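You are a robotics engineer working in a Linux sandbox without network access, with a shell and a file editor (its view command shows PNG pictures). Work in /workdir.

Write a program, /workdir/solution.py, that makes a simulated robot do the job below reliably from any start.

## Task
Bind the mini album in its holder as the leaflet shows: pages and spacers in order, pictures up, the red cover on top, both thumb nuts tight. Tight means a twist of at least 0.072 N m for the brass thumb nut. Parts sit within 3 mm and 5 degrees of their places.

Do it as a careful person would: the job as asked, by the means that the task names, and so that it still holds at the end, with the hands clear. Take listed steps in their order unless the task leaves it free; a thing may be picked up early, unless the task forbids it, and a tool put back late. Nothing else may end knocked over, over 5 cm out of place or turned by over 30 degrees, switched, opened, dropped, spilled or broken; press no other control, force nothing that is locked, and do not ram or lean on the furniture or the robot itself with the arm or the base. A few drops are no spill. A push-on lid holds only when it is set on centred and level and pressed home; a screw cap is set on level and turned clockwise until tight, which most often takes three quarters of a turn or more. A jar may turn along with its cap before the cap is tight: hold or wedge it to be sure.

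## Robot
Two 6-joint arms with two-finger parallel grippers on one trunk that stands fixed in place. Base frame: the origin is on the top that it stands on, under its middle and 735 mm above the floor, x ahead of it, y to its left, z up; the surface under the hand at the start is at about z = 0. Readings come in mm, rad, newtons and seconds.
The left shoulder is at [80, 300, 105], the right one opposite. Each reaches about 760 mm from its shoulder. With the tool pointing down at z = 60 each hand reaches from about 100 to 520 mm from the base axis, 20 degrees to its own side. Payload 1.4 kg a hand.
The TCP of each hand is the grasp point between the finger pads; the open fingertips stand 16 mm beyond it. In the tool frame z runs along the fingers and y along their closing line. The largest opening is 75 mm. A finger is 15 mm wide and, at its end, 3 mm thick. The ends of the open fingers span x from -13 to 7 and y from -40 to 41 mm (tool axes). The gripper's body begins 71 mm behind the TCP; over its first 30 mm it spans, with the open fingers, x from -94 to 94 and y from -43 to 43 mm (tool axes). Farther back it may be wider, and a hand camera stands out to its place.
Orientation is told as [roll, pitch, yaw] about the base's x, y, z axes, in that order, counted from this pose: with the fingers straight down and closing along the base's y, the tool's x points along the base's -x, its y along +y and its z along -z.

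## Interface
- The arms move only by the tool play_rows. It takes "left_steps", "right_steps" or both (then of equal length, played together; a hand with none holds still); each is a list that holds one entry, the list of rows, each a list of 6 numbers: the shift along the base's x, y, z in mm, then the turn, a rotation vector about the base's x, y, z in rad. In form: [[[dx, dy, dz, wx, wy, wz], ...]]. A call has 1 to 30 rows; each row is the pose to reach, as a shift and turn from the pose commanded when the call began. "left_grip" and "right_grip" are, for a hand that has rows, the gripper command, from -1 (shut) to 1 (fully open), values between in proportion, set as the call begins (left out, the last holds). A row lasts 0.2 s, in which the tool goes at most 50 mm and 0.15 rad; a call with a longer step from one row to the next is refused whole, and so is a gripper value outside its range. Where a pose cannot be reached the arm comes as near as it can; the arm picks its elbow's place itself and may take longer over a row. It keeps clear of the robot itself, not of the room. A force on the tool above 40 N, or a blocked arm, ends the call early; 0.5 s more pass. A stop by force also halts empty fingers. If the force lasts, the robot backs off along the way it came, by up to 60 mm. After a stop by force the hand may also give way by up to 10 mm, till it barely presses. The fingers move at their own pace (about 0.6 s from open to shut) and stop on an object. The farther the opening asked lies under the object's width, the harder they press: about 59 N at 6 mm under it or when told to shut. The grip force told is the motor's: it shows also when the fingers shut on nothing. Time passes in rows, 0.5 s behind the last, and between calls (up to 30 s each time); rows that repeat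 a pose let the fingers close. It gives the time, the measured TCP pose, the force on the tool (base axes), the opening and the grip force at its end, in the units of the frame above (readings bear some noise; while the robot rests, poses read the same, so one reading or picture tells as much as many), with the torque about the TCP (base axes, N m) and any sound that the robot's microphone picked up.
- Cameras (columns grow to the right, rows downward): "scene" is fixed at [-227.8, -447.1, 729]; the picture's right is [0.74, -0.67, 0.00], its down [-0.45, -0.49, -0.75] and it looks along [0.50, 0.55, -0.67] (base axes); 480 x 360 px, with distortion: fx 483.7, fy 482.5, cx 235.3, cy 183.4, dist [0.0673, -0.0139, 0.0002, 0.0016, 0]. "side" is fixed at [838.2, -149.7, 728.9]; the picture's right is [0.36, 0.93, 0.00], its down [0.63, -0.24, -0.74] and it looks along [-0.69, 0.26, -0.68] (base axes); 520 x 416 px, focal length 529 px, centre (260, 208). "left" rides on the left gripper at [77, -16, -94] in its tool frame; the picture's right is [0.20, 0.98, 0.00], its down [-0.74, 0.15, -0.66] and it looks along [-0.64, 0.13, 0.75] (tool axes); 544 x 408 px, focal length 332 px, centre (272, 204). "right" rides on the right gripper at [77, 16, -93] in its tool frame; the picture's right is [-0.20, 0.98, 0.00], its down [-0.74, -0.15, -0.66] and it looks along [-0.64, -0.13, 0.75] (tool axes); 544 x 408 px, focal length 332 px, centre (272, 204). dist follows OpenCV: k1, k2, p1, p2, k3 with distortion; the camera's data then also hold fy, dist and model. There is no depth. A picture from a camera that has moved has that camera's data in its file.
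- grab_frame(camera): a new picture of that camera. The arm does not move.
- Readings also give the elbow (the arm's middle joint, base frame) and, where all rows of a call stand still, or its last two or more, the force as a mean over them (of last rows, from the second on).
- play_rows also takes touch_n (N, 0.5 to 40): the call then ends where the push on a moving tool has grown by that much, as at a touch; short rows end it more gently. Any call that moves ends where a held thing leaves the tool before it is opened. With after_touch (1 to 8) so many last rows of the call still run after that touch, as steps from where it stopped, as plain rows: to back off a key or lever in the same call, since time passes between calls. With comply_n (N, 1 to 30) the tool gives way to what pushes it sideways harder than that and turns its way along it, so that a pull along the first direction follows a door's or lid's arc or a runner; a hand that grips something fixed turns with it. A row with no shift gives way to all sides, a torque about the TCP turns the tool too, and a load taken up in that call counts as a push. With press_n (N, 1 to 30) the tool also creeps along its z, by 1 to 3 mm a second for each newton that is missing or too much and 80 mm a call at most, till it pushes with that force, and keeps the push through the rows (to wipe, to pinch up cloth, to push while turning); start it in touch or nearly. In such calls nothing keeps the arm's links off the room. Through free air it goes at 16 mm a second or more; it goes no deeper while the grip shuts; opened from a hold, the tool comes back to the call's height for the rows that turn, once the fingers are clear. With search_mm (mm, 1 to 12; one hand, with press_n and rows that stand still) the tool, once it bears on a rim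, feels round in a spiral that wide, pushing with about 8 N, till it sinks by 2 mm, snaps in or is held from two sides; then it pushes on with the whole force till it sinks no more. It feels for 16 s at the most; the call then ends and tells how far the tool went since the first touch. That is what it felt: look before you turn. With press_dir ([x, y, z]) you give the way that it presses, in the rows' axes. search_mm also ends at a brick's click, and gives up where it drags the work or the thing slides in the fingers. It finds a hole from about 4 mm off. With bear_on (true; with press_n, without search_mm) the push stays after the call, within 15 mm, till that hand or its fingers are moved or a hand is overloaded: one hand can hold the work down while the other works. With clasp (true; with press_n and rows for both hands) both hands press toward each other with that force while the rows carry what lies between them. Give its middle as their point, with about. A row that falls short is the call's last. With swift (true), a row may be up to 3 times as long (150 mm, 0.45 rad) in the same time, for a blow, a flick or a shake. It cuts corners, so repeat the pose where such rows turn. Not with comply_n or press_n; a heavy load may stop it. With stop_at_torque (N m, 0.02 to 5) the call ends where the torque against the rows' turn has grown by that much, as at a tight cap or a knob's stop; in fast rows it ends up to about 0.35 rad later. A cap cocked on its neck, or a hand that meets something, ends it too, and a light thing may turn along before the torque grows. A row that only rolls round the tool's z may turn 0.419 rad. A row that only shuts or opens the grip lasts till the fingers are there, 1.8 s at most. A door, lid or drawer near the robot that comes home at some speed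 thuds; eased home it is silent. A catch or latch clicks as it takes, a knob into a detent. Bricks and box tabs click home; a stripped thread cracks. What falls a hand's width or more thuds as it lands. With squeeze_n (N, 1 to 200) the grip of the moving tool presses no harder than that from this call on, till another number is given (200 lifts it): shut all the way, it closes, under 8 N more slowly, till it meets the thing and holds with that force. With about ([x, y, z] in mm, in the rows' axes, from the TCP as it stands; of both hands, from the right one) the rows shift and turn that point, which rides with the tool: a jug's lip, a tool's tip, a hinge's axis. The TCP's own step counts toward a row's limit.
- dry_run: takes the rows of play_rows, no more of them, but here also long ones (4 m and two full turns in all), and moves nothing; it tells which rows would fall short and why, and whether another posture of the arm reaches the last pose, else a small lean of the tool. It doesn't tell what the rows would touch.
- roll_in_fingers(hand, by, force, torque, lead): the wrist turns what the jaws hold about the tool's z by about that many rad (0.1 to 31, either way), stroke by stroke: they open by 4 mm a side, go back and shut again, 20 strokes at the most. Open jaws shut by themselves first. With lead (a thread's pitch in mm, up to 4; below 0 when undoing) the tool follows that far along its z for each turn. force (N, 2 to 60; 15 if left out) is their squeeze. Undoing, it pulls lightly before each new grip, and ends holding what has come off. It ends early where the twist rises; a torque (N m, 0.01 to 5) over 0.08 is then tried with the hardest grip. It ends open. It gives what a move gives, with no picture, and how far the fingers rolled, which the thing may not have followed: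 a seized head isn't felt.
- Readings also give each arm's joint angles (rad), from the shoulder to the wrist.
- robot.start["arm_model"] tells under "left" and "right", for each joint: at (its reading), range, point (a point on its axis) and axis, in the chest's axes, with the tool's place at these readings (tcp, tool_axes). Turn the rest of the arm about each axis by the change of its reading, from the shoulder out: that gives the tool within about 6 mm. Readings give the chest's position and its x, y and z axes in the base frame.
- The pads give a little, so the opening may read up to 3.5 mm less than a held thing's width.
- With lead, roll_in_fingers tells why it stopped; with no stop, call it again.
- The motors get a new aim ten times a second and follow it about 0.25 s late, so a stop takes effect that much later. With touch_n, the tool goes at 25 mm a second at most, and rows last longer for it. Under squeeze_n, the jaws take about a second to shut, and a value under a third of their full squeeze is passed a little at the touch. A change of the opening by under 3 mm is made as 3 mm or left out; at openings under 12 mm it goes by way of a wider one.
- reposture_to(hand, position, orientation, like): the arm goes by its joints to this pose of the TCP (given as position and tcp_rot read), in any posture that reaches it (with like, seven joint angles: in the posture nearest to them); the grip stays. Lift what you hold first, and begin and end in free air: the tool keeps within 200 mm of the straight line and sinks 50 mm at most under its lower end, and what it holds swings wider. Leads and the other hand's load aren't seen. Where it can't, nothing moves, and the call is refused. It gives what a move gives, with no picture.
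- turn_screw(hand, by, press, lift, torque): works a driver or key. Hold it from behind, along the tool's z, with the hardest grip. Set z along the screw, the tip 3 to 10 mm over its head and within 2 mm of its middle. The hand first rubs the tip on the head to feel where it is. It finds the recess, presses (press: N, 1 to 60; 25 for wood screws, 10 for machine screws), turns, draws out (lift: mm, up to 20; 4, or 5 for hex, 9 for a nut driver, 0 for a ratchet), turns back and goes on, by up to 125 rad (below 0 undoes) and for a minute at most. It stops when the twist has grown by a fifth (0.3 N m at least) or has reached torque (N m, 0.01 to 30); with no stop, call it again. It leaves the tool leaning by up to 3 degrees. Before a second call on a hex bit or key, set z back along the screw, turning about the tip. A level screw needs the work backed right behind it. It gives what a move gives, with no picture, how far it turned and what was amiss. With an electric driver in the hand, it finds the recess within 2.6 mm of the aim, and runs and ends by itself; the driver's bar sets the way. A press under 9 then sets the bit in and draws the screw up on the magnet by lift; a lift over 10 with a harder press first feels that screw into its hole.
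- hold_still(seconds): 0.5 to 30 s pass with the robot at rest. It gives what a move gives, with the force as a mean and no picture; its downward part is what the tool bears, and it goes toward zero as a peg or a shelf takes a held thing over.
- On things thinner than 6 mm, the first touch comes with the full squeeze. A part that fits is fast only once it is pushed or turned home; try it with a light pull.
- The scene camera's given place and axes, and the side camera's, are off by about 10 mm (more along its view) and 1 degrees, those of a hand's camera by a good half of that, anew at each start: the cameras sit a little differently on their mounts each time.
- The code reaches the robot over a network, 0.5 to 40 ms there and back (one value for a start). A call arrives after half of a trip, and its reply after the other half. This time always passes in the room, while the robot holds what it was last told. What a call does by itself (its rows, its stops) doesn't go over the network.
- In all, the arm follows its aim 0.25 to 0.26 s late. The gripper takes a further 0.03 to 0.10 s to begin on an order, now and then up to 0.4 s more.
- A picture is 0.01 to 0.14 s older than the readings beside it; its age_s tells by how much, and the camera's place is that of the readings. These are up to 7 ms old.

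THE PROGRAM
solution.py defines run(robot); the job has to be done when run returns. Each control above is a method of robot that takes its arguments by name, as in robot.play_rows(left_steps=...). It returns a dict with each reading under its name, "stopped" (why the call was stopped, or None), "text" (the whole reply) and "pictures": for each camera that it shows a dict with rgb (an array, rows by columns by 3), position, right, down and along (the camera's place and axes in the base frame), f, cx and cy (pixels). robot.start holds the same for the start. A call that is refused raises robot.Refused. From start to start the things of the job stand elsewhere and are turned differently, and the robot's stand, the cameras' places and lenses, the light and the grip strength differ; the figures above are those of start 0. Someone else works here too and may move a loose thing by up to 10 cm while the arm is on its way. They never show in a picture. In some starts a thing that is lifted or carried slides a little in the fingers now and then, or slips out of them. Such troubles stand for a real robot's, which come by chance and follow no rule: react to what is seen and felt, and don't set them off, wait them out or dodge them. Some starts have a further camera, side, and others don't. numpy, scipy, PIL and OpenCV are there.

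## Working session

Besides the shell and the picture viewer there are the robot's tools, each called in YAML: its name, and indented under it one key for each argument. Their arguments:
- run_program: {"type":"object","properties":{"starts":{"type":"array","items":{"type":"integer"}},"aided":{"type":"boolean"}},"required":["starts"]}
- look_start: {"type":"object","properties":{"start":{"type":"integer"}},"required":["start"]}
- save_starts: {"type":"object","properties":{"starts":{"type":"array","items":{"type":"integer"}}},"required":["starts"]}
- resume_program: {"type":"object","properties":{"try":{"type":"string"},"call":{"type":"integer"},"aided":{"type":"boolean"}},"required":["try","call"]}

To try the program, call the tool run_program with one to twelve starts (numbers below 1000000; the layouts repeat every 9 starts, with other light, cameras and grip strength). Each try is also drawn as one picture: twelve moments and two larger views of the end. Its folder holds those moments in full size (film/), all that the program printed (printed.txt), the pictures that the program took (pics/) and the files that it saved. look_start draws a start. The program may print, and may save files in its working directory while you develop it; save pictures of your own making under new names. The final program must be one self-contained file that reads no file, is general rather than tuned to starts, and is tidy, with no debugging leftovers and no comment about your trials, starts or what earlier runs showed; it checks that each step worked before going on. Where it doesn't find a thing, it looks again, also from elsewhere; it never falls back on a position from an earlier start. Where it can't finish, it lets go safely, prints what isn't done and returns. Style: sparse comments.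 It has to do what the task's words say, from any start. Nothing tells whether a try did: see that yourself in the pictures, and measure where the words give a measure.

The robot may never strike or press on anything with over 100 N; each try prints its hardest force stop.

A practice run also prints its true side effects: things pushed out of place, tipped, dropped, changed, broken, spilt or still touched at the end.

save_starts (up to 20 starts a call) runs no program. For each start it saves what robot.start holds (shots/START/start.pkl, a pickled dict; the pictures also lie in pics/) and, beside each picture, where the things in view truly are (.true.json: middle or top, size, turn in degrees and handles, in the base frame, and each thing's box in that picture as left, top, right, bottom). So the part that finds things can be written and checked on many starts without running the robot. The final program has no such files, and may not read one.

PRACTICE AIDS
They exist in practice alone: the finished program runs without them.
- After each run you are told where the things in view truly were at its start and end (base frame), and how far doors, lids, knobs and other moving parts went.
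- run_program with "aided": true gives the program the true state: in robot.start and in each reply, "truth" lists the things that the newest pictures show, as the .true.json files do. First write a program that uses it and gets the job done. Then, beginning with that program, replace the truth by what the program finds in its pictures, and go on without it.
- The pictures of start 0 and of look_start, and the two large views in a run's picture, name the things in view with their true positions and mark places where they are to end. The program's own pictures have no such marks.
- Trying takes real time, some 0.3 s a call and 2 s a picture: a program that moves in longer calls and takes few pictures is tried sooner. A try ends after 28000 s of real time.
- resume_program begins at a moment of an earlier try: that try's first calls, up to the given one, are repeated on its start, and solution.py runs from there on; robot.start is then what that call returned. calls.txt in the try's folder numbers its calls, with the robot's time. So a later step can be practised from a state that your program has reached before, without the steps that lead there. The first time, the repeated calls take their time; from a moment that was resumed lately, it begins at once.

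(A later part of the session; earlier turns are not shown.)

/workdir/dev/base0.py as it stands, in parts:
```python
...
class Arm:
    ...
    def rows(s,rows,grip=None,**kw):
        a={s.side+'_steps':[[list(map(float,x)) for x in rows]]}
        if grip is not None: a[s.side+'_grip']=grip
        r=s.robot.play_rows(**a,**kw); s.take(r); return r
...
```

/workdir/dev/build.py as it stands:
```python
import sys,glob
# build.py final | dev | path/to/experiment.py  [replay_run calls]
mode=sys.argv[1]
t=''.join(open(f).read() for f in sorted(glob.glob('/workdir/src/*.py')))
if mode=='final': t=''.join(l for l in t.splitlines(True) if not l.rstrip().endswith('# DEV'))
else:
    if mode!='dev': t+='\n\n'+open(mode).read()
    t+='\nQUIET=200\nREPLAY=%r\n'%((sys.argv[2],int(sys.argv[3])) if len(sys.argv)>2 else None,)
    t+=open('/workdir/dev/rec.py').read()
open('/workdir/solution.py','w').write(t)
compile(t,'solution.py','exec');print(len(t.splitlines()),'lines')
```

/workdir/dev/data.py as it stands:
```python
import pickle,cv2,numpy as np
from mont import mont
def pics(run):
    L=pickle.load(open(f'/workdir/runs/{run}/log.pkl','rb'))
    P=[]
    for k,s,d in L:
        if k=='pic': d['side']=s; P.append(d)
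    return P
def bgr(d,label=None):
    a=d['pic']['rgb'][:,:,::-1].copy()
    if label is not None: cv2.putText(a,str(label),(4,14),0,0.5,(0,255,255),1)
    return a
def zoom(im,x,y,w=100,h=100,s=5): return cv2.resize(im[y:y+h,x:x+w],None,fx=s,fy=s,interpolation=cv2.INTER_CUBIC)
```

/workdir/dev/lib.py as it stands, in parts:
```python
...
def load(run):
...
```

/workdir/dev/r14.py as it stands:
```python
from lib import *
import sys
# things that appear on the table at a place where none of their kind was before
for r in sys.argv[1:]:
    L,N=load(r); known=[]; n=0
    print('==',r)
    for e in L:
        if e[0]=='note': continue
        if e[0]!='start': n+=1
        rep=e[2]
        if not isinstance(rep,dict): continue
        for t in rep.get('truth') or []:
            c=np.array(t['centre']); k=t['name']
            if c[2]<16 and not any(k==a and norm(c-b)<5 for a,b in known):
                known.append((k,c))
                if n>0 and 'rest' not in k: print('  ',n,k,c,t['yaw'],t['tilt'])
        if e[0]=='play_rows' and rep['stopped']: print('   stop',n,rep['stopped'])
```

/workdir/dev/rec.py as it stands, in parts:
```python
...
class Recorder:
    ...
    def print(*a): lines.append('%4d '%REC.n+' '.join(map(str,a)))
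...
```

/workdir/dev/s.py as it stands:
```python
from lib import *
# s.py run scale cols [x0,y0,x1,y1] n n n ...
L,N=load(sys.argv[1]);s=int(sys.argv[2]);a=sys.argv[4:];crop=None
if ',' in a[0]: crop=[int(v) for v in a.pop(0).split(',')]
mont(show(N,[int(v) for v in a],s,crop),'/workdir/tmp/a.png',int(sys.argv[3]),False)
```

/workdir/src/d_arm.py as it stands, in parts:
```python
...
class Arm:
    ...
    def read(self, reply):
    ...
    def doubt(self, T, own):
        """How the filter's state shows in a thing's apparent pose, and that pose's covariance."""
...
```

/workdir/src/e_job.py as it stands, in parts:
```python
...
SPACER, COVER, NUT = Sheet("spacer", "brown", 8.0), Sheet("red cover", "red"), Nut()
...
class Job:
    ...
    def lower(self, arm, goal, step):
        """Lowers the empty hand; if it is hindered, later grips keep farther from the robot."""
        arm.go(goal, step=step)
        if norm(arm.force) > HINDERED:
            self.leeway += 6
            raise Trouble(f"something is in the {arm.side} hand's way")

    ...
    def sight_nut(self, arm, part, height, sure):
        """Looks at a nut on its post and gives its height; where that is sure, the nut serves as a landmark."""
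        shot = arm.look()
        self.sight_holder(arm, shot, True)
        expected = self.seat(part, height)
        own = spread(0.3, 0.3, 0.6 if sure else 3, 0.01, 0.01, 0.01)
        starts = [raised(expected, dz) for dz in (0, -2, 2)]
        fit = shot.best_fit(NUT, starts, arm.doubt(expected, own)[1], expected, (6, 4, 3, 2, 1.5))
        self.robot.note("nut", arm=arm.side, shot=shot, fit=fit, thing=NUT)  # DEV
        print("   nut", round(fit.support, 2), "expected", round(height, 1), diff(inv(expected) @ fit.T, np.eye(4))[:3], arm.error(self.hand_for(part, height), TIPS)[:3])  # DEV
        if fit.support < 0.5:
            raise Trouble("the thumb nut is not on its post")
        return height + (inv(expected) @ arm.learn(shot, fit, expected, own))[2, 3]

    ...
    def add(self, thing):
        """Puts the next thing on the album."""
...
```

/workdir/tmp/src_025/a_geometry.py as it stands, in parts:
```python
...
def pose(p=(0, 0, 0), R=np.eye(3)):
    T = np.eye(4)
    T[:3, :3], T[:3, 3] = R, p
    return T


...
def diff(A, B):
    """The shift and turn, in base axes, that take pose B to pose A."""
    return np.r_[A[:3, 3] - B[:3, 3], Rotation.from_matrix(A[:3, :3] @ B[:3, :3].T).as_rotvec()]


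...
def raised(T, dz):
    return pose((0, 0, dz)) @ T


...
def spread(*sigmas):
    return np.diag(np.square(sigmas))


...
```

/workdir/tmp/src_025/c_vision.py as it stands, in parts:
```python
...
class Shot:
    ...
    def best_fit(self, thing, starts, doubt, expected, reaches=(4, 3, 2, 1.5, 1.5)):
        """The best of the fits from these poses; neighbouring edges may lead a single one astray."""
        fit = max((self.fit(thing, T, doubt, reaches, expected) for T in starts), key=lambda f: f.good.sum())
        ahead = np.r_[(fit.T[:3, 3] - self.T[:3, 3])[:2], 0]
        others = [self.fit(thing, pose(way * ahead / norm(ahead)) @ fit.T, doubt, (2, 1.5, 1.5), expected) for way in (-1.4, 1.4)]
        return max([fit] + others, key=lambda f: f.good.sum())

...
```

run_program:
  starts: [105,103]
  aided: true

```text
start 105: the program ran to its end; ended at 1160 s after 815 calls; force stops 0; side effects: none; picture: runs/027_start105/film.png
truly, at the start (base frame, mm): blue album page middle [218.0, -129.0, 12.0], turned -78.0 degrees; chipboard spacer middle [314.0, 248.0, 11.0], turned 17.0 degrees; yellow album page middle [182.0, 397.0, 12.0], turned -89.0 degrees; chipboard spacer middle [337.0, -90.0, 11.0], turned -12.0 degrees; pink album page middle [200.0, -43.0, 12.0], turned -78.0 degrees; chipboard spacer middle [358.0, 261.0, 11.0], turned 17.0 degrees; green album page middle [185.0, 221.0, 12.0], turned -89.0 degrees; chipboard spacer middle [382.0, -100.0, 11.0], turned -12.0 degrees; white title page middle [183.0, 309.0, 11.0], turned -89.0 degrees; album front cover middle [237.0, -215.0, 11.0], turned -78.0 degrees; brass thumb nut middle [386.0, 101.0, 6.0], turned -78.0 degrees; brass thumb nut middle [361.0, 40.0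, 6.0], turned -78.0 degrees; spacer rest middle [336.0, 255.0, 5.0], turned 17.0 degrees; album leaflet middle [525.0, 217.0, 133.0], turned -94.0 degrees; letter t type block middle [549.0, -223.0, 12.0], turned 3.0 degrees; wood furniture strip middle [492.0, -155.0, 6.0], turned 90.0 degrees
truly, at the end (base frame, mm): blue album page middle [241.0, 85.0, 20.0], turned -91.0 degrees; chipboard spacer middle [243.0, 106.0, 33.0], turned 89.0 degrees; yellow album page middle [242.0, 85.0, 26.0], turned -91.0 degrees; chipboard spacer middle [243.0, 106.0, 27.0], turned -91.0 degrees; pink album page middle [242.0, 85.0, 32.0], turned -91.0 degrees; chipboard spacer middle [243.0, 106.0, 21.0], turned 89.0 degrees; green album page middle [242.0, 85.0, 38.0], turned -91.0 degrees; chipboard spacer middle [242.0, 106.0, 39.0], turned -91.0 degrees; white title page middle [241.0, 85.0, 42.0], turned -91.0 degrees; album front cover middle [241.0, 85.0, 45.0], turned -91.0 degrees; brass thumb nut middle [282.0, 106.0, 52.0], turned -89.0 degrees; brass thumb nut middle [202.0, 106.0, 52.0], turned -21.0 degrees; spacer rest middle [336.0, 255.0, 5.0], turned 17.0 degrees; page rest middle [183.0, 309.0, 5.0], turned -89.0 degrees; page rest middle [218.0, -129.0, 5.0], turned -78.0 degrees; spacer rest middle [359.0, -95.0, 5.0], turned -12.0 degrees
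e: the thumb nut is not on its post
 665 thumb nut left [406.4  93.8  10.8] [ 0.   0.  -7.5] pitch -0.0 cost 2.63 crowding 0.0
 726   through 0 0
 815 The album is bound and both thumb nuts are tight. 
cpu 64

start 103: the program ran to its end; ended at 1164 s after 821 calls; force stops 0; side effects: none; picture: runs/027_start103/film.png
truly, at the start (base frame, mm): blue album page middle [160.0, -124.0, 12.0], turned -88.0 degrees; chipboard spacer middle [320.0, 254.0, 11.0], turned -23.0 degrees; yellow album page middle [220.0, 377.0, 12.0], turned -103.0 degrees; chipboard spacer middle [384.0, -68.0, 11.0], turned 14.0 degrees; pink album page middle [157.0, -36.0, 12.0], turned -88.0 degrees; chipboard spacer middle [362.0, 236.0, 11.0], turned -23.0 degrees; green album page middle [180.0, 206.0, 12.0], turned -103.0 degrees; chipboard spacer middle [428.0, -57.0, 11.0], turned 14.0 degrees; white title page middle [200.0, 292.0, 11.0], turned -103.0 degrees; album front cover middle [162.0, -212.0, 11.0], turned -88.0 degrees; brass thumb nut middle [253.0, -17.0, 6.0], turned -123.0 degrees; brass thumb nut middle [332.0, -3.0, 6.0], turned -110.0 degrees; album leaflet middle [515.0, 341.0, 133.0], turned -90.0 degrees; spacer rest middle [341.0, 245.0, 5.0], turned -23.0 degrees; letter t type block middle [549.0, -223.0, 12.0], turned 3.0 degrees; wood furniture strip middle [492.0, -155.0, 6.0], turned 90.0 degrees
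truly, at the end (base frame, mm): blue album page middle [242.0, 85.0, 20.0], turned -91.0 degrees; chipboard spacer middle [243.0, 106.0, 21.0], turned -91.0 degrees; yellow album page middle [242.0, 85.0, 26.0], turned -91.0 degrees; chipboard spacer middle [242.0, 106.0, 27.0], turned -91.0 degrees; pink album page middle [242.0, 85.0, 32.0], turned -91.0 degrees; chipboard spacer middle [242.0, 106.0, 39.0], turned -90.0 degrees; green album page middle [242.0, 85.0, 38.0], turned -91.0 degrees; chipboard spacer middle [242.0, 106.0, 33.0], turned -91.0 degrees; white title page middle [242.0, 86.0, 42.0], turned -90.0 degrees; album front cover middle [242.0, 86.0, 45.0], turned -90.0 degrees; brass thumb nut middle [282.0, 106.0, 52.0], turned 164.0 degrees; brass thumb nut middle [202.0, 106.0, 52.0], turned -72.0 degrees; page rest middle [200.0, 292.0, 5.0], turned -103.0 degrees; spacer rest middle [341.0, 245.0, 5.0], turned -23.0 degrees; album leaflet middle [515.0, 341.0, 133.0], turned -90.0 degrees; page rest middle [160.0, -124.0, 5.0], turned -88.0 degrees
.42 crowding 0.0
 592   through 0 0
 686 thumb nut left [262.5 -21.8  11. ] [ 0.   0.  -7.5] pitch -0.0 cost 2.05 crowding 0.0
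 735   through 0 0
 821 The album is bound and both thumb nuts are tight. 
cpu 64
```

```bash
cd /workdir; for r in 027_start105 027_start103; do echo == $r; grep -v '^.... \{4\}' runs/$r/out.txt; done
```

```text
== 027_start105
 107 blue page right [ 228.9 -134.8   12. ] [-24.    0.   -3.4] pitch -0.2 cost 3.17 crowding 0.0
 136   through 0 0
 143 spacer left [378.5 254.2  13.5] [ 8.  -0.  -3.9] pitch 0.1 cost 2.1 crowding 0.0
 171   through 0 0
 185 yellow page left [206.4 388.2  12. ] [-10.    0.   -3.6] pitch 0.15 cost 3.21 crowding 0.0
 212   through 0 0
 219 spacer right [345.3 -95.9  12.4] [-8.   0.  -2.5] pitch -0.35 cost 3.64 crowding 0.0
 255   through 0 0
 262 pink page left [215.5 -50.2  12. ] [-24.    0.   -4.5] pitch -0.0 cost 2.18 crowding 0.0
 286   through 0 0
 292 spacer left [334.3 241.2  13.2] [ 8.  -0.  -4.5] pitch -0.0 cost 2.09 crowding 0.0
 316   through 0 0
 322 green page left [205.2 215.8  12.1] [-24.    0.   -4.5] pitch -0.0 cost 2.05 crowding 0.0
 357   through 0 0
 364 spacer right [ 396.6 -111.7   12.3] [-8.   0.  -2.5] pitch -0.35 cost 3.66 crowding 0.0
 406   through 0 0
 436 title page left [204.5 299.7  12.1] [ 8.   0.  -2.8] pitch 0.3 cost 5.96 crowding 0.0
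 454 title page left [216.  -48.7  12. ] [-24.    0.   -4.5] pitch -0.0 cost 2.18 crowding 0.0
 477   through 0 0
 483 red cover right [ 245.7 -221.1   12. ] [-24.    0.   -2.3] pitch -0.2 cost 3.11 crowding 0.0
 521   through 0 0
 527 thumb nut left [378.7  29.2  10.6] [ 0.   0.  -7.5] pitch -0.0 cost 2.5 crowding 0.0
 552   through 0 0
 640 Trouble: the thumb nut is not on its post
 665 thumb nut left [406.4  93.8  10.8] [ 0.   0.  -7.5] pitch -0.0 cost 2.63 crowding 0.0
 726   through 0 0
 815 The album is bound and both thumb nuts are tight.
== 027_start103
 103 blue page right [ 170.3 -131.3   12. ] [-24.    0.   -3.9] pitch -0.1 cost 3.01 crowding 0.0
 140   through 0 0
 147 spacer left [330.6 251.6  16.2] [-8.   0.  -4.5] pitch -0.0 cost 2.09 crowding 0.0
 173   through 0 0
 179 yellow page left [229.4 374.1  12.1] [-24.    0.   -4.5] pitch -0.0 cost 2.03 crowding 0.0
 215   through 0 0
 222 spacer right [395.  -79.8  11. ] [-8.   0.  -3.4] pitch -0.2 cost 3.65 crowding 0.0
 258   through 0 0
 265 pink page left [171.9 -39.9  11.9] [-24.    0.   -4.5] pitch -0.0 cost 2.13 crowding 0.0
 291   through 0 0
 298 spacer right [436.9 -64.3  11. ] [-8.   0.  -3.4] pitch -0.2 cost 4.35 crowding 0.0
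 337   through 0 0
 344 green page left [192.2 208.5  12. ] [-24.    0.   -3.9] pitch -0.1 cost 1.99 crowding 0.0
 382   through 0 0
 388 spacer left [373.5 233.3  16.3] [-8.   0.  -4.5] pitch -0.0 cost 2.09 crowding 0.0
 426   through 0 0
 453 title page left [207.  292.2  12.1] [24.   0.  -3.6] pitch 0.15 cost 4.48 crowding 0.0
 471 title page left [165.5 -42.5  12. ] [-24.    0.   -4.5] pitch -0.0 cost 2.13 crowding 0.0
 499   through 0 0
 505 red cover right [ 174.7 -221.4   12. ] [-24.    0.   -2.8] pitch -0.1 cost 2.95 crowding 0.0
 548   through 0 1
 554 thumb nut left [341.  -13.1  11. ] [ 0.   0.  -7.5] pitch -0.0 cost 2.42 crowding 0.0
 592   through 0 0
 686 thumb nut left [262.5 -21.8  11. ] [ 0.   0.  -7.5] pitch -0.0 cost 2.05 crowding 0.0
 735   through 0 0
 821 The album is bound and both thumb nuts are tight.
```

View /workdir/runs/027_start105/film.png

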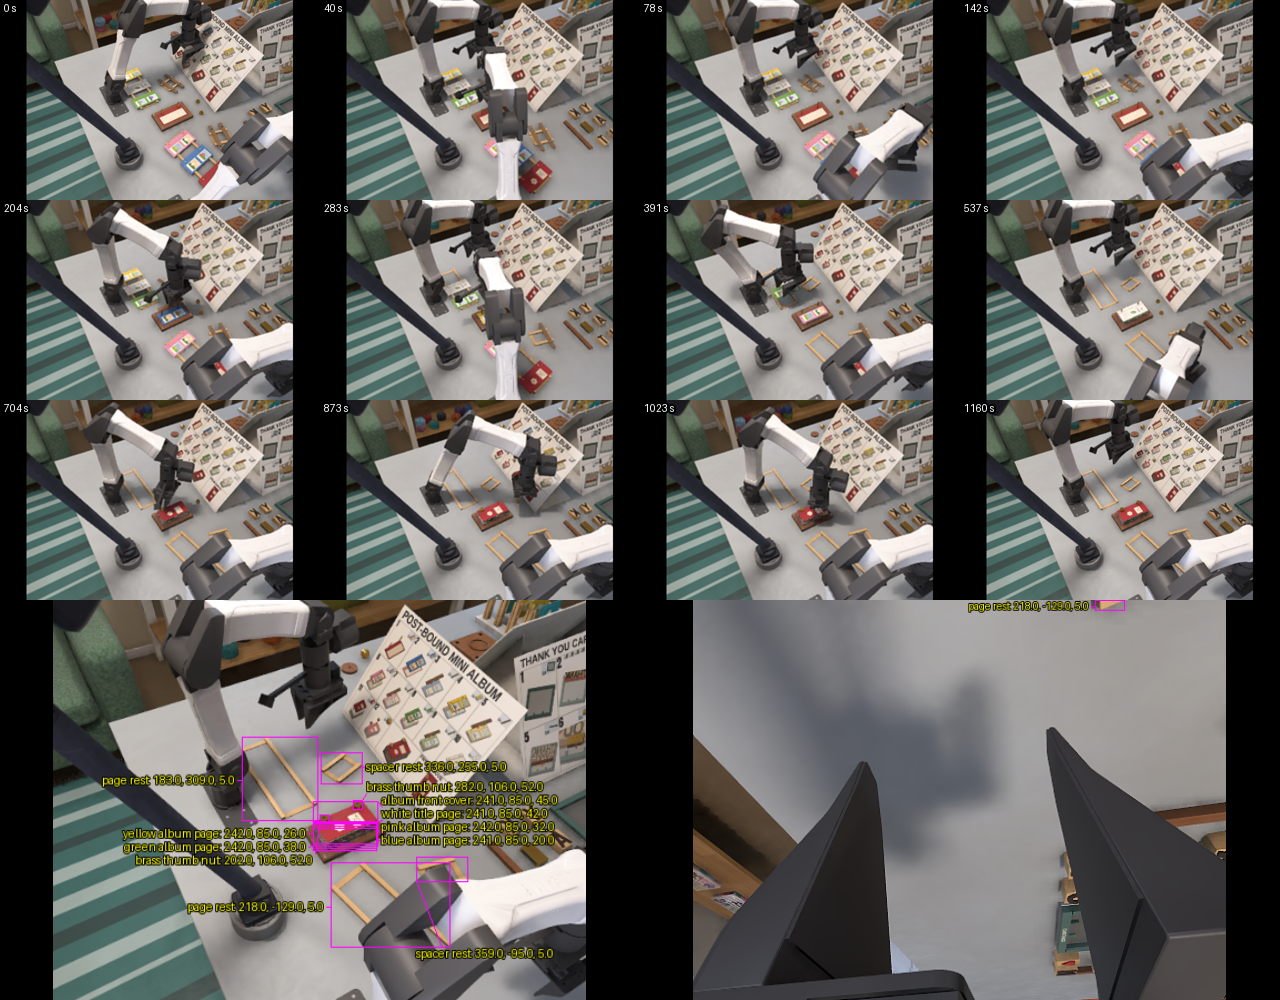

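```bash
cd /workdir && awk '$1>=548 && $1<=665' runs/027_start105/out.txt | cut -c1-150; cd dev; python3 s.py 027_start105 1 3 632 640 643 438 440 447; python3 r14.py 027_start105 027_start103
```

```text
 549    at [ 0.5  0.1 44.5] [-0.4  0.3 -0.3] 
 549      excess [1.2 0.  0.2 0. ] [0 0]
 552    at [-0.4  0.6 34.4] [-1.1  1.5  1.3] 40.0
 552   through 0 0
 553    turned 34.7 0.06 16.3
 556    nut 0.95 expected 34.5 [-0.2  0.3 -0. ] [-0.7  1.5 -2.1]
 559    turned 34.5 0.03 16.6
 562    nut 0.93 expected 34.1 [-0.2 -0.6 -0.1] [-1.2  1.4 -1.5]
 566    turned 34.1 0.03 17.0
 569    nut 0.94 expected 33.7 [-0.1 -0.1 -0. ] [-0.4  1.1 -1.5]
 572    turned 33.7 0.08 17.0
 575    nut 0.88 expected 33.4 [-0.1 -0.6 -0.2] [-1.7  1.  -1.1]
 578    turned 33.4 0.07 16.3
 581    nut 0.99 expected 33.0 [-0.2 -0.3 -0.2] [-0.4  0.4 -1.7]
 585    turned 33.0 0.05 16.3
 588    nut 0.94 expected 32.6 [-0.  -0.4 -0.1] [-0.7  0.7 -0.3]
 590    turned 32.6 0.05 16.6
 593    nut 0.98 expected 32.2 [-0.1 -0.1 -0.1] [-1.3  0.8 -0.7]
 596    turned 32.2 0.05 17.0
 599    nut 0.98 expected 31.8 [-0.2 -0.2 -0.3] [-1.1  1.5 -0.4]
 604    turned 31.8 0.04 17.0
 607    nut 0.97 expected 31.4 [-0.2 -0.2 -0.3] [-0.2  0.8 -0.3]
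 609    turned 31.4 0.03 16.3
 612    nut 0.98 expected 31.1 [-0.2  0.1 -0.2] [-1.1  1.2 -0.3]
 615    turned 31.1 0.02 16.3
 618    nut 0.95 expected 30.7 [-0.1 -0.1 -0.1] [-0.1  0.5 -0.5]
 620    turned 30.7 0.03 16.6
 623    nut 0.95 expected 30.3 [ 0.  -0.3  0. ] [-0.1  0.9 -0.3]
 625    turned 30.3 0.09 17.0
 628    nut 0.93 expected 30.0 [ 0.1 -0.1  0.1] [-0.6  0.7 -0.4]
 630    twist 0.06 idle 0.05 gap 16.3
 631    twist 0.12 idle 0.05 gap 15.9
 632    twist 0.17 idle 0.05 gap 15.9
 633    twist 0.25 idle 0.05 gap 16.3
 634    twist 0.17 idle 0.05 gap 17.0
 635    twist 0.04 idle 0.05 gap 16.6
 636    twist 0.25 idle 0.05 gap 16.3
 637    twist 0.19 idle 0.05 gap 17.0
 640    nut 0.45 expected 30.0 [-0.   0.  -0.1] [ 1.  -1.5 -2.1]
 640 Trouble: the thumb nut is not on its post
 640    checkpoint
 644    nut 0.9 expected 32.4 [-0.3  0.6 -2.3] [ -0.4  -0.6 -21.8]
 646    nut 0.93 expected 30.1 [-0.2  0.6 -0.1] [ 0.4 -0.9  0.3]
 648    turned 30.1 0.21 16.3
 651    nut 0.98 expected 30.0 [ 0. -0.  0.] [-0.3  1.  -1.1]
 654    twist 0.08 idle 0.06 gap 16.6
 655    twist 0.2 idle 0.06 gap 16.3
 656    twist 0.18 idle 0.06 gap 17.0
 657    twist 0.04 idle 0.06 gap 16.6
 658    twist 0.22 idle 0.06 gap 16.3
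 659    twist 0.19 idle 0.06 gap 17.0
 662    nut 0.98 expected 30.0 [-0.2  0.5 -0.2] [ 0.2 -0.1 -2.6]
 663    checkpoint
 665 thumb nut left [406.4  93.8  10.8] [ 0.   0.  -7.5] pitch -0.0 cost 2.63 crowding 0.0
== 027_start105
   450 white title page [202. -43.  13.] -78.0 1
   530 letter k type block [549. -75.  12.] 5.0 0
   535 brass thumb nut [361.  42.  15.] -67.0 1
   677 brass thumb nut [384. 102.  12.] -78.0 1
== 027_start103
   299 letter k type block [549. -75.  12.] 5.0 0
   301 brass spring quoin [ 547. -149.    9.] 90.0 0
   467 white title page [157. -38.  12.] -89.0 1
   581 brass thumb nut [331.  -3.  15.] -110.0 1
   695 brass thumb nut [252. -17.  13.] -124.0 1
```

View /workdir/tmp/a.png

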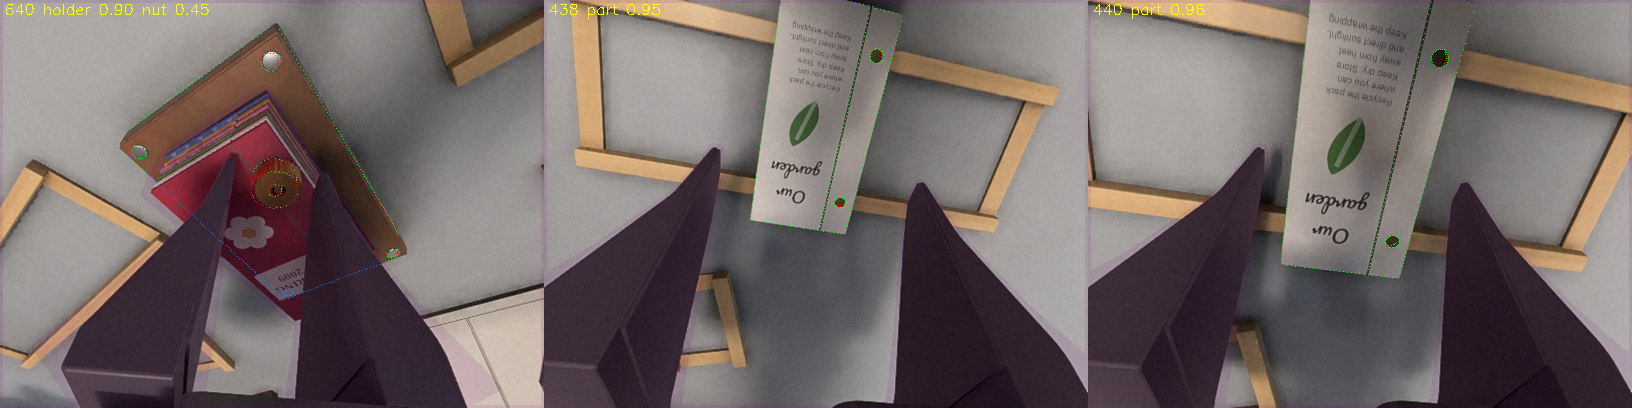

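```bash
cd /workdir/dev; python3 s.py 027_start105 4 3 200,120,350,250 628 640 662; cat > r23.py <<'E'
from lib import *
for r in sys.argv[1:]:
    L,N=load(r)
    print(r,[round(d['fit'].support,2) for d in N if d['tag']=='nut'])
E
python3 r23.py 025_start101 025_start102 027_start105 027_start103
```

```text
025_start101 [0.89, 0.89, 0.89, 0.91, 0.83, 0.92, 0.85, 0.98, 0.83, 0.91, 0.92, 0.89, 0.85, 0.82, 0.81, 0.91, 0.88, 0.86, 0.83, 0.85, 0.93, 0.89, 0.91, 0.86, 0.84, 0.83, 0.9, 0.78, 0.84, 0.9, 0.7, 0.93]
025_start102 [0.94, 0.91, 0.92, 0.98, 0.94, 0.95, 0.92, 0.97, 0.91, 0.9, 0.93, 0.89, 0.95, 0.75, 0.83, 0.85, 0.86, 0.93, 0.91, 0.9, 0.9, 0.93, 0.91, 0.9, 0.91, 0.92, 0.83, 0.85, 0.91]
027_start105 [0.95, 0.93, 0.94, 0.88, 0.99, 0.94, 0.98, 0.98, 0.97, 0.98, 0.95, 0.95, 0.93, 0.45, 0.9, 0.93, 0.98, 0.98, 0.97, 0.97, 0.92, 0.95, 0.97, 0.93, 0.99, 0.97, 0.95, 0.98, 0.92, 0.98, 0.95, 0.95, 0.94]
027_start103 [0.88, 0.91, 0.89, 0.85, 0.89, 0.97, 0.95, 0.94, 0.99, 0.91, 0.95, 0.95, 0.95, 0.85, 0.9, 0.86, 0.9, 0.9, 0.89, 0.93, 0.93, 0.98, 0.98, 0.89, 0.95, 0.94, 0.92, 0.91, 0.93]
```

View /workdir/tmp/a.png

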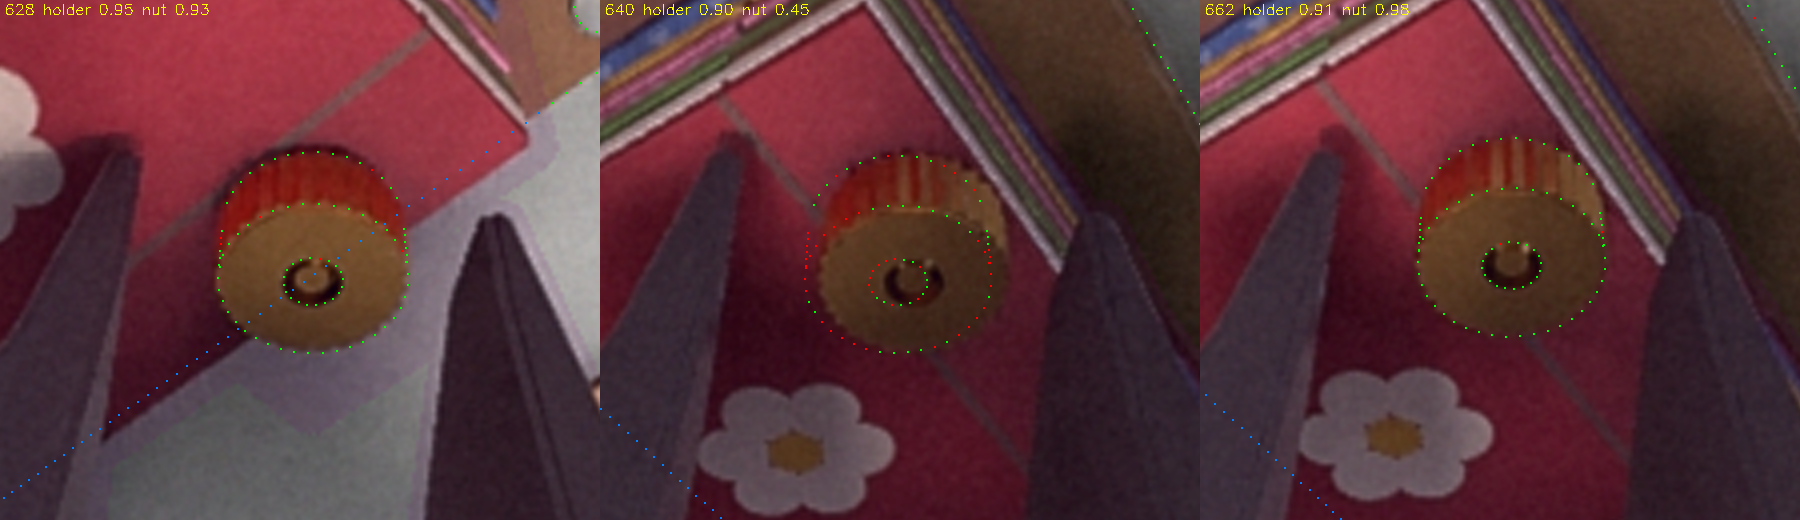

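```bash
cd /workdir/dev; cat > r24.py <<'E'
from lib import *
for r in sys.argv[1:]:
    L=pickle.load(open(f'/workdir/runs/{r}/log.pkl','rb'));n=0;rows={202:[],282:[],252:[],332:[]};S=set()
    for e in L:
        if e[0] in('note','start'): continue
        n+=1
        if not isinstance(e[2],dict): continue
        for l in e[2]['text'].splitlines():
            if any(w in l.lower() for w in('sound','heard','crack','thud','click')): S.add((n,l[:90]))
        if e[0]=='grab_frame':
            for t in e[2].get('truth') or []:
                if 'thumb nut' in t['name'] and 50<t['centre'][2]<59 and abs(t['centre'][1]-106)<2:
                    k=min(rows,key=lambda x:abs(x-t['centre'][0]))
                    y=[v for kk,v in t.items() if 'turn' in kk or 'yaw' in kk][0]
                    rows[k].append((n,int(t['centre'][2]),int(y)))
    print(r,sorted(S))
    for k,v in rows.items():
        v=[a for i,a in enumerate(v) if i<1 or i>len(v)-2 or a[1:]!=v[i-1][1:] or a[1:]!=v[i+1][1:]]
        if v: print('  ',k,v[-8:])
E
python3 r24.py 025_start101 025_start102 027_start105 027_start103; grep twist ../runs/027_start103/out.txt ../runs/025_start102/out.txt | cut -d: -f2
```

```text
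025_start101 []
   202 [(1014, 52, -60), (1038, 52, -60), (1041, 52, -59), (1124, 52, -59), (1137, 52, -58), (1139, 52, -58), (1146, 52, -59), (1155, 52, -58)]
   282 [(1107, 53, -143), (1113, 53, 44), (1119, 52, -128), (1124, 52, 125), (1137, 52, 117), (1139, 52, 117), (1146, 52, 115), (1155, 52, 98)]
025_start102 []
   252 [(764, 53, 118), (769, 52, -52), (781, 52, -72), (814, 52, -72), (817, 52, -71), (886, 52, -71), (891, 52, -72), (910, 52, -72)]
   332 [(864, 54, -52), (869, 54, 129), (876, 53, -51), (881, 53, 128), (886, 52, -52), (891, 52, 134), (898, 52, 130), (910, 52, 124)]
027_start105 []
   202 [(646, 52, -11), (651, 52, -14), (662, 52, -21), (723, 52, -21), (726, 52, -20), (798, 52, -20), (804, 52, -21), (813, 52, -21)]
   282 [(771, 54, 170), (777, 54, -2), (783, 53, -175), (788, 53, 15), (793, 53, -148), (798, 52, 39), (804, 52, -82), (813, 52, -89)]
027_start103 []
   202 [(656, 53, -44), (662, 53, 152), (668, 52, -22), (683, 52, -72), (787, 52, -72), (792, 52, -71), (797, 52, -72), (819, 52, -72)]
   282 [(777, 54, 41), (782, 54, -132), (787, 53, 58), (792, 53, -105), (797, 53, 80), (804, 52, -95), (809, 52, 170), (819, 52, 164)]
 671    twist 0.15 idle 0.055 gap 16.7
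 672    twist 0.16 idle 0.055 gap 17.0
 673    twist 0.05 idle 0.055 gap 16.7
 674    twist 0.15 idle 0.055 gap 16.0
 675    twist 0.22 idle 0.055 gap 16.3
 676    twist 0.16 idle 0.055 gap 17.0
 677    twist 0.02 idle 0.055 gap 16.3
 678    twist 0.25 idle 0.055 gap 16.7
 679    twist 0.14 idle 0.055 gap 17.0
 680    twist 0.11 idle 0.055 gap 16.0
 811    twist 0.09 idle 0.06 gap 17.0
 812    twist 0.07 idle 0.06 gap 16.0
 813    twist 0.23 idle 0.06 gap 16.7
 814    twist 0.07 idle 0.06 gap 16.7
 815    twist 0.26 idle 0.06 gap 16.0
 816    twist 0.24 idle 0.06 gap 17.0
 771    twist 0.04 idle 0.055 gap 16.4
 772    twist 0.16 idle 0.055 gap 16.0
 773    twist 0.18 idle 0.055 gap 16.8
 774    twist 0.08 idle 0.055 gap 17.2
 775    twist 0.11 idle 0.055 gap 16.0
 776    twist 0.22 idle 0.055 gap 16.8
 777    twist 0.09 idle 0.055 gap 16.8
 778    twist 0.19 idle 0.055 gap 16.0
 902    twist 0.08 idle 0.06 gap 17.2
 903    twist 0.14 idle 0.06 gap 16.0
 904    twist 0.22 idle 0.06 gap 16.8
 905    twist 0.06 idle 0.06 gap 16.8
 906    twist 0.21 idle 0.06 gap 16.0
 907    twist 0.19 idle 0.06 gap 17.2
```

```bash
cd /workdir && python3 - <<'E'
def sub(f,a,b):
    t=open(f).read(); assert t.count(a)==1,(f,a,t.count(a)); open(f,'w').write(t.replace(a,b))
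J='src/e_job.py'
sub(J,'''        own = spread(0.3, 0.3, 0.6 if sure else 3, 0.01, 0.01, 0.01)
        starts = [raised(expected, dz) for dz in (0, -2, 2)]
''','''        own = spread(0.4, 0.4, 0.6 if sure else 3, 0.01, 0.01, 0.01)
        starts = [expected] + [pose(way * axis) @ expected for axis in np.eye(3) for way in (-1.8, 1.8)]
''')
E
cd dev && cat > r25.py <<'E'
from lib import *
L,N=load('027_start105')
d=[d for d in N if d['tag']=='nut' and d['n']==640][0]
e=d['fit'].T;own=spread(0.45,0.45,3,.01,.01,.01)
f=d['shot'].best_fit(NUT,[e]+[pose(w*a)@e for a in np.eye(3) for w in(-1.8,1.8)],own,e,(6,4,3,2,1.5));print(f.support,diff(f.T,e))
E
python3 r25.py; cd ..; python3 dev/build.py dev
```

```text
0.4659090909090909 [ 0.03  0.03 -0.01 -0.    0.   -0.  ]
1456 lines
```

```bash
cd /workdir/dev && cat > r25.py <<'E'
from lib import *
rng=np.random.default_rng(0)
D=[d for r in('027_start105','025_start101') for d in load(r)[1] if d['tag']=='nut']
d=[d for d in D if d['n']==640][0]
for s,reach in((0.45,(6,4,3,2,1.5)),(0.45,(2,1.5,1.5)),(0.45,(3,2,1.5,1.5)),(0.8,(6,4,3,2,1.5)),(0.8,(3,2,1.5,1.5))):
    own=spread(s,s,3,.01,.01,.01)
    F=lambda d,e:d['shot'].best_fit(NUT,[e]+[pose(w*a)@e for a in np.eye(3) for w in(-1.8,1.8)],own,e,reach)
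    f=F(d,d['fit'].T)
    R=[F(x,pose(rng.normal(size=3)*(1,1,1.5))@x['fit'].T).support for x in D[::2]]
    print(s,reach,round(f.support,2),diff(f.T,d['fit'].T)[:3],np.percentile(R,[0,10,50]))
E
python3 r25.py
```

```text
0.45 (6, 4, 3, 2, 1.5) 0.47 [ 0.03  0.03 -0.01] [0.33 0.4  0.85]
0.45 (2, 1.5, 1.5) 0.44 [0.01 0.02 0.01] [0.25 0.33 0.88]
0.45 (3, 2, 1.5, 1.5) 0.45 [0.02 0.02 0.  ] [0.23 0.37 0.78]
0.8 (6, 4, 3, 2, 1.5) 0.9 [0.72 1.25 0.21] [0.35 0.72 0.91]
0.8 (3, 2, 1.5, 1.5) 0.88 [0.73 1.25 0.22] [0.34 0.67 0.91]
```

```bash
cd /workdir && python3 - <<'E'
def sub(f,a,b):
    t=open(f).read(); assert t.count(a)==1,(f,a,t.count(a)); open(f,'w').write(t.replace(a,b))
J='src/e_job.py'
sub(J,'''        own = spread(0.4, 0.4, 0.6 if sure else 3, 0.01, 0.01, 0.01)
''','''        own = spread(0.3, 0.3, 0.6 if sure else 3, 0.01, 0.01, 0.01)
''')
sub(J,'''        fit = shot.best_fit(NUT, starts, arm.doubt(expected, own)[1], expected, (6, 4, 3, 2, 1.5))
''','''        doubt = arm.doubt(expected, own)[1] + spread(1, 1, 0, 0, 0, 0)
        fit = shot.best_fit(NUT, starts, doubt, expected, (6, 4, 3, 2, 1.5))
''')
E
python3 dev/build.py dev
```

```text
1457 lines
```

run_program:
  starts: [107,108]

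```text
start 107: the program ran to its end; ended at 1212 s after 845 calls; force stops 0; side effects: none; picture: runs/028_start107/film.png
truly, at the start (base frame, mm): blue album page middle [199.0, -140.0, 12.0], turned -76.0 degrees; chipboard spacer middle [316.0, 282.0, 11.0], turned 4.0 degrees; yellow album page middle [211.0, 415.0, 12.0], turned -93.0 degrees; chipboard spacer middle [339.0, -63.0, 11.0], turned -27.0 degrees; pink album page middle [177.0, -55.0, 12.0], turned -76.0 degrees; chipboard spacer middle [362.0, 285.0, 11.0], turned 4.0 degrees; green album page middle [200.0, 239.0, 12.0], turned -93.0 degrees; chipboard spacer middle [380.0, -84.0, 11.0], turned -27.0 degrees; white title page middle [205.0, 327.0, 11.0], turned -93.0 degrees; album front cover middle [221.0, -225.0, 11.0], turned -76.0 degrees; brass thumb nut middle [261.0, 156.0, 6.0], turned -90.0 degrees; brass thumb nut middle [386.0, 52.0, 6.0], turned -125.0 degrees; spacer rest middle [339.0, 284.0, 5.0], turned 4.0 degrees; album leaflet middle [526.0, 264.0, 133.0], turned -88.0 degrees; letter t type block middle [549.0, -223.0, 12.0], turned 3.0 degrees; wood furniture strip middle [492.0, -155.0, 6.0], turned 90.0 degrees
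truly, at the end (base frame, mm): blue album page middle [243.0, 85.0, 20.0], turned -90.0 degrees; chipboard spacer middle [242.0, 106.0, 39.0], turned 90.0 degrees; yellow album page middle [242.0, 85.0, 26.0], turned -90.0 degrees; chipboard spacer middle [243.0, 106.0, 33.0], turned -90.0 degrees; pink album page middle [242.0, 85.0, 32.0], turned -90.0 degrees; chipboard spacer middle [242.0, 106.0, 27.0], turned 90.0 degrees; green album page middle [243.0, 85.0, 38.0], turned -90.0 degrees; chipboard spacer middle [242.0, 106.0, 21.0], turned -90.0 degrees; white title page middle [242.0, 85.0, 42.0], turned -90.0 degrees; album front cover middle [241.0, 85.0, 45.0], turned -90.0 degrees; brass thumb nut middle [202.0, 106.0, 52.0], turned 109.0 degrees; brass thumb nut middle [282.0, 106.0, 52.0], turned 40.0 degrees; spacer rest middle [339.0, 284.0, 5.0], turned 4.0 degrees; page rest middle [205.0, 327.0, 5.0], turned -93.0 degrees; album leaflet middle [526.0, 264.0, 133.0], turned -88.0 degrees; page rest middle [199.0, -140.0, 5.0], turned -76.0 degrees
.89 crowding 0.0
 633   through 0 0
 724 thumb nut left [387.8  44.6  11.4] [ 0.   0.  -7.5] pitch -0.0 cost 2.74 crowding 0.0
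 750   through 0 0
 845 The album is bound and both thumb nuts are tight. 
cpu 99

start 108: the program ran to its end; ended at 1268 s after 893 calls; force stops 0; side effects: none; picture: runs/028_start108/film.png
truly, at the start (base frame, mm): blue album page middle [227.0, -127.0, 12.0], turned -79.0 degrees; chipboard spacer middle [344.0, 234.0, 11.0], turned -1.0 degrees; yellow album page middle [203.0, 377.0, 12.0], turned -85.0 degrees; chipboard spacer middle [346.0, -73.0, 11.0], turned 4.0 degrees; pink album page middle [210.0, -41.0, 12.0], turned -79.0 degrees; chipboard spacer middle [390.0, 233.0, 11.0], turned -1.0 degrees; green album page middle [218.0, 202.0, 12.0], turned -85.0 degrees; chipboard spacer middle [392.0, -70.0, 11.0], turned 4.0 degrees; white title page middle [210.0, 289.0, 11.0], turned -85.0 degrees; album front cover middle [244.0, -214.0, 11.0], turned -79.0 degrees; brass thumb nut middle [369.0, 99.0, 6.0], turned -97.0 degrees; brass thumb nut middle [396.0, 29.0, 6.0], turned -103.0 degrees; spacer rest middle [367.0, 233.0, 5.0], turned -1.0 degrees; album leaflet middle [538.0, 226.0, 133.0], turned -92.0 degrees; letter t type block middle [549.0, -223.0, 12.0], turned 3.0 degrees; wood furniture strip middle [492.0, -155.0, 6.0], turned 90.0 degrees
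truly, at the end (base frame, mm): blue album page middle [243.0, 85.0, 20.0], turned -91.0 degrees; chipboard spacer middle [242.0, 106.0, 27.0], turned 90.0 degrees; yellow album page middle [243.0, 85.0, 26.0], turned -90.0 degrees; chipboard spacer middle [243.0, 106.0, 33.0], turned -91.0 degrees; pink album page middle [242.0, 85.0, 32.0], turned -90.0 degrees; chipboard spacer middle [243.0, 106.0, 21.0], turned 90.0 degrees; green album page middle [242.0, 85.0, 38.0], turned -90.0 degrees; chipboard spacer middle [242.0, 106.0, 39.0], turned -90.0 degrees; white title page middle [242.0, 85.0, 42.0], turned -91.0 degrees; album front cover middle [242.0, 85.0, 45.0], turned -91.0 degrees; brass thumb nut middle [282.0, 106.0, 52.0], turned 161.0 degrees; brass thumb nut middle [202.0, 106.0, 52.0], turned -67.0 degrees; page rest middle [210.0, 289.0, 5.0], turned -85.0 degrees; spacer rest middle [367.0, 234.0, 5.0], turned -1.0 degrees; page rest middle [227.0, -127.0, 5.0], turned -79.0 degrees; album leaflet middle [538.0, 226.0, 133.0], turned -92.0 degrees
.55 crowding 0.0
 562   through 0 0
 653 thumb nut left [360.9  80.3  10.9] [ 0.   0.  -7.5] pitch -0.0 cost 1.97 crowding 0.0
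 795   through 3 0
 893 The album is bound and both thumb nuts are tight. 
cpu 92
```

```bash
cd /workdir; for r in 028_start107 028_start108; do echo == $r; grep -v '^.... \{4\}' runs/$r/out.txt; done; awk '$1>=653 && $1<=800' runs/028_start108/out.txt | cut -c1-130
```

```text
== 028_start107
 109 blue page right [ 198.4 -142.1   12. ] [-24.    0.   -4.5] pitch -0.0 cost 2.92 crowding 0.0
 156   through 0 0
 162 spacer right [375.5 -88.4  11.2] [-8.   0.  -3.9] pitch -0.1 cost 3.2 crowding 0.0
 206   through 0 0
 213 yellow page left [221.5 409.   12.1] [-24.    0.   -4.5] pitch -0.0 cost 1.99 crowding 0.0
 242   through 0 0
 248 spacer left [369.2 278.   13. ] [ 8.  -0.  -4.5] pitch -0.0 cost 2.06 crowding 0.0
 274   through 0 0
 280 pink page left [177.6 -58.6  11.9] [-24.    0.   -4.5] pitch -0.0 cost 2.1 crowding 0.0
 308   through 0 0
 315 spacer right [335.2 -66.3  11.2] [-8.   0.  -3.9] pitch -0.1 cost 3.14 crowding 0.0
 412   through 1 4
 423 green page left [205.2 238.3  12. ] [-24.    0.   -3.6] pitch 0.15 cost 2.23 crowding 0.0
 464   through 0 0
 470 spacer left [322.5 275.8  12.6] [ 8.  -0.  -4.5] pitch -0.0 cost 2.05 crowding 0.0
 501   through 0 0
 520 title page left [213.5 325.7  12. ] [ 8.   0.  -3.6] pitch 0.15 cost 3.96 crowding 0.0
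 541 title page left [219.3 412.7  12. ] [-24.    0.   -4.5] pitch -0.0 cost 1.98 crowding 0.0
 564   through 0 0
 571 red cover right [ 216.8 -228.    12. ] [-24.    0.   -3.4] pitch -0.0 cost 2.88 crowding 0.0
 608   through 0 0
 614 thumb nut left [261.9 151.5  11. ] [ 0.   0.  -7.5] pitch -0.0 cost 1.89 crowding 0.0
 633   through 0 0
 724 thumb nut left [387.8  44.6  11.4] [ 0.   0.  -7.5] pitch -0.0 cost 2.74 crowding 0.0
 750   through 0 0
 845 The album is bound and both thumb nuts are tight.
== 028_start108
  99 blue page right [ 207.3 -131.3   12.1] [-24.    0.   -4.5] pitch -0.0 cost 2.9 crowding 0.0
 124   through 0 0
 131 spacer left [387.9 218.9  12.6] [ 8.  -0.  -4.5] pitch -0.0 cost 2.02 crowding 0.0
 169   through 0 0
 180 yellow page left [208.9 375.2  12. ] [-24.    0.   -2.8] pitch 0.3 cost 2.53 crowding 0.0
 205   through 0 0
 211 spacer left [342.1 222.7  12.5] [ 8.  -0.  -4.5] pitch -0.0 cost 2.01 crowding 0.0
 237   through 0 0
 243 pink page left [195.4 -43.9  12. ] [-24.    0.   -4.5] pitch -0.0 cost 2.08 crowding 0.0
 275   through 0 0
 282 spacer right [332.7 -84.6  11.8] [-8.   0.  -3.9] pitch -0.1 cost 3.1 crowding 0.0
 323   through 0 0
 330 green page left [213.8 197.1  12.1] [-24.    0.   -4.5] pitch -0.0 cost 1.97 crowding 0.0
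 356   through 0 0
 363 spacer right [377.8 -84.4  12.1] [-8.   0.  -3.9] pitch -0.1 cost 3.12 crowding 0.0
 397   through 1 0
 408 title page left [211.4 287.7  12. ] [-24.    0.   -2.8] pitch 0.3 cost 2.51 crowding 0.0
 439   through 0 0
 445 red cover right [ 221.9 -220.2   12. ] [-24.    0.   -3.4] pitch -0.0 cost 2.86 crowding 0.0
 521   through 0 3
 527 thumb nut left [382.6   8.7  11.1] [ 0.   0.  -7.5] pitch -0.0 cost 2.55 crowding 0.0
 562   through 0 0
 653 thumb nut left [360.9  80.3  10.9] [ 0.   0.  -7.5] pitch -0.0 cost 1.97 crowding 0.0
 795   through 3 0
 893 The album is bound and both thumb nuts are tight.
 653 thumb nut left [360.9  80.3  10.9] [ 0.   0.  -7.5] pitch -0.0 cost 1.97 crowding 0.0
 661    grasp error [ 0.9 -0.2 -0.2  3.3 -0.9 -0.4]
 667    posts 0.72 1.0 [ 0.4 -0.1 -0.4]
 669    at [-1.9 -0.7 46.6] [ 3.9 -2.7  0.8] 
 669      excess [6.1 0.5 0.1 0. ] [0 0]
 675    at [-0.6 -1.  46.6] [0.8 0.  0.6] 
 675      excess [2.8 0.5 0.2 0. ] [0 0]
 681    at [-1.1 -0.3 46.4] [0.2 0.3 0.3] 
 681      excess [3.9 0.4 0.1 0. ] [0 0]
 684    at [-0.8 -0.6 46.4] [ 0.1 -0.1  0. ] 
 684      excess [3.1 0.4 0.1 0. ] [0 0]
 689    at [-1.2 -0.1 46.5] [ 0.5 -1.1 -0.2] 
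 689      excess [3.9 0.4 0.1 0. ] [0 0]
 694    at [-1.3 -0.1 46.5] [-0.6  0.2  1.1] 
 694      excess [4.3 0.4 0.1 0. ] [0 0]
 700    at [-1.  -0.3 46.6] [ 0.6 -1.2 -0.8] 
 700      excess [3.5 0.5 0.1 0. ] [0 0]
 705    at [-1.2  0.4 46.7] [ 0.  -0.3 -0.1] 
 705      excess [4.3 0.6 0.1 0. ] [0 0]
 711    at [-1.3 -0.6 46.6] [-0.2  0.1 -0.7] 
 711      excess [4.2 0.5 0.1 0. ] [0 0]
 717    at [-1.2 -0.5 46.6] [0.8 0.7 0.1] 
 717      excess [4.  0.5 0.2 0. ] [0 0]
 723    at [-1.7  0.3 47. ] [-0.6  0.8 -1.2] 
 723      excess [5.7 0.8 0.1 0. ] [0 0]
 725    at [-1.2 -0.3 46.6] [ 0.2  0.8 -1.2] 
 725      excess [4.1 0.5 0.1 0. ] [0 0]
 729    at [-1.1  0.6 46.8] [-0.8  1.2  0.4] 
 729      excess [4.6 0.6 0.  0. ] [0 0]
 732    at [-0.6 -0.3 46.8] [0.3 0.1 0.3] 
 732      excess [2.3 0.7 0.1 0. ] [0 0]
 736    at [-1.4  0.8 39.8] [-2.   1.7  3.3] 40.0
 736      excess [4.9 2.  0.3 0. ] [0 0]
 739    at [-1.4  0.4 41.3] [-3.   1.5  0.9] 
 739      excess [4.2 0.7 0.2 0. ] [0 0]
 742    at [-0.4 -0.4 41.1] [ 0.7 -0.7 -0.6] 
 742      excess [1.5 0.9 0.  0. ] [0 0]
 746    at [-0.9  0.3 39.7] [-3.   2.8  4.4] 40.0
 746      excess [2.9 2.1 0.3 0. ] [0.  0.7]
 750    at [-1.2  0.4 41.2] [-2.1  1.2  0.3] 
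 750      excess [3.4 0.8 0.2 0. ] [0.  0.7]
 753    at [-1.7  0.8 41.4] [ 0.3 -0.1 -1. ] 
 753      excess [4.6 0.7 0.3 0. ] [0.  0.7]
 757    at [-0.9  1.1 41.3] [ 1.   0.4 -0.1] 
 757      excess [3.1 0.8 0.3 0. ] [0.  0.7]
 763    at [-1.4  1.6 41.5] [ 0.6 -0.2  0.3] 
 763      excess [4.8 0.6 0.3 0. ] [0.  0.7]
 766    at [-0.4  0.5 41.4] [ 1.1 -1.2 -0.9] 
 766      excess [1.1 0.6 0.2 0. ] [0.  0.7]
 770    at [-0.9  1.1 39.7] [-2.5  2.7  4.1] 40.0
 770      excess [6.1 2.1 0.5 0. ] [ 0.  -0.7]
 773    at [-1.3  0.2 42.4] [-0.5  1.2  0.2] 
 773      excess [4.7 0.  0.1 0. ] [ 0.  -0.7]
 776    at [-1.  -0.1 42.4] [ 0.7 -0.8  0. ] 
 776      excess [3.6 0.  0.1 0. ] [ 0.  -0.7]
 781    at [-1.8 -0.8 42.3] [ 0.2  1.1 -1.4] 
 781      excess [5.  0.  0.1 0. ] [ 0.  -0.7]
 787    at [-1.6 -0.3 42.4] [-1.1  2.1 -1.5] 
 787      excess [4.9 0.  0.2 0. ] [ 0.  -0.7]
 789    at [-1.3  0.1 42.6] [ 1.7 -0.2 -1. ] 
 789      excess [4.6 0.  0.2 0. ] [ 0.  -0.7]
 792    at [-0.  -0.9 42.3] [ 1.6 -1.4 -0.4] 
 792      excess [0.5 0.  0.1 0. ] [ 0.  -0.7]
 795    at [-0.   0.2 34.2] [-1.6  1.4 -0.4] 40.0
 795   through 3 0
 796    turned 34.7 0.07 16.1
 799    nut 0.97 expected 34.6 [-0.7  0.6  0.1] [-0.8 -2.3 -1.2]
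```

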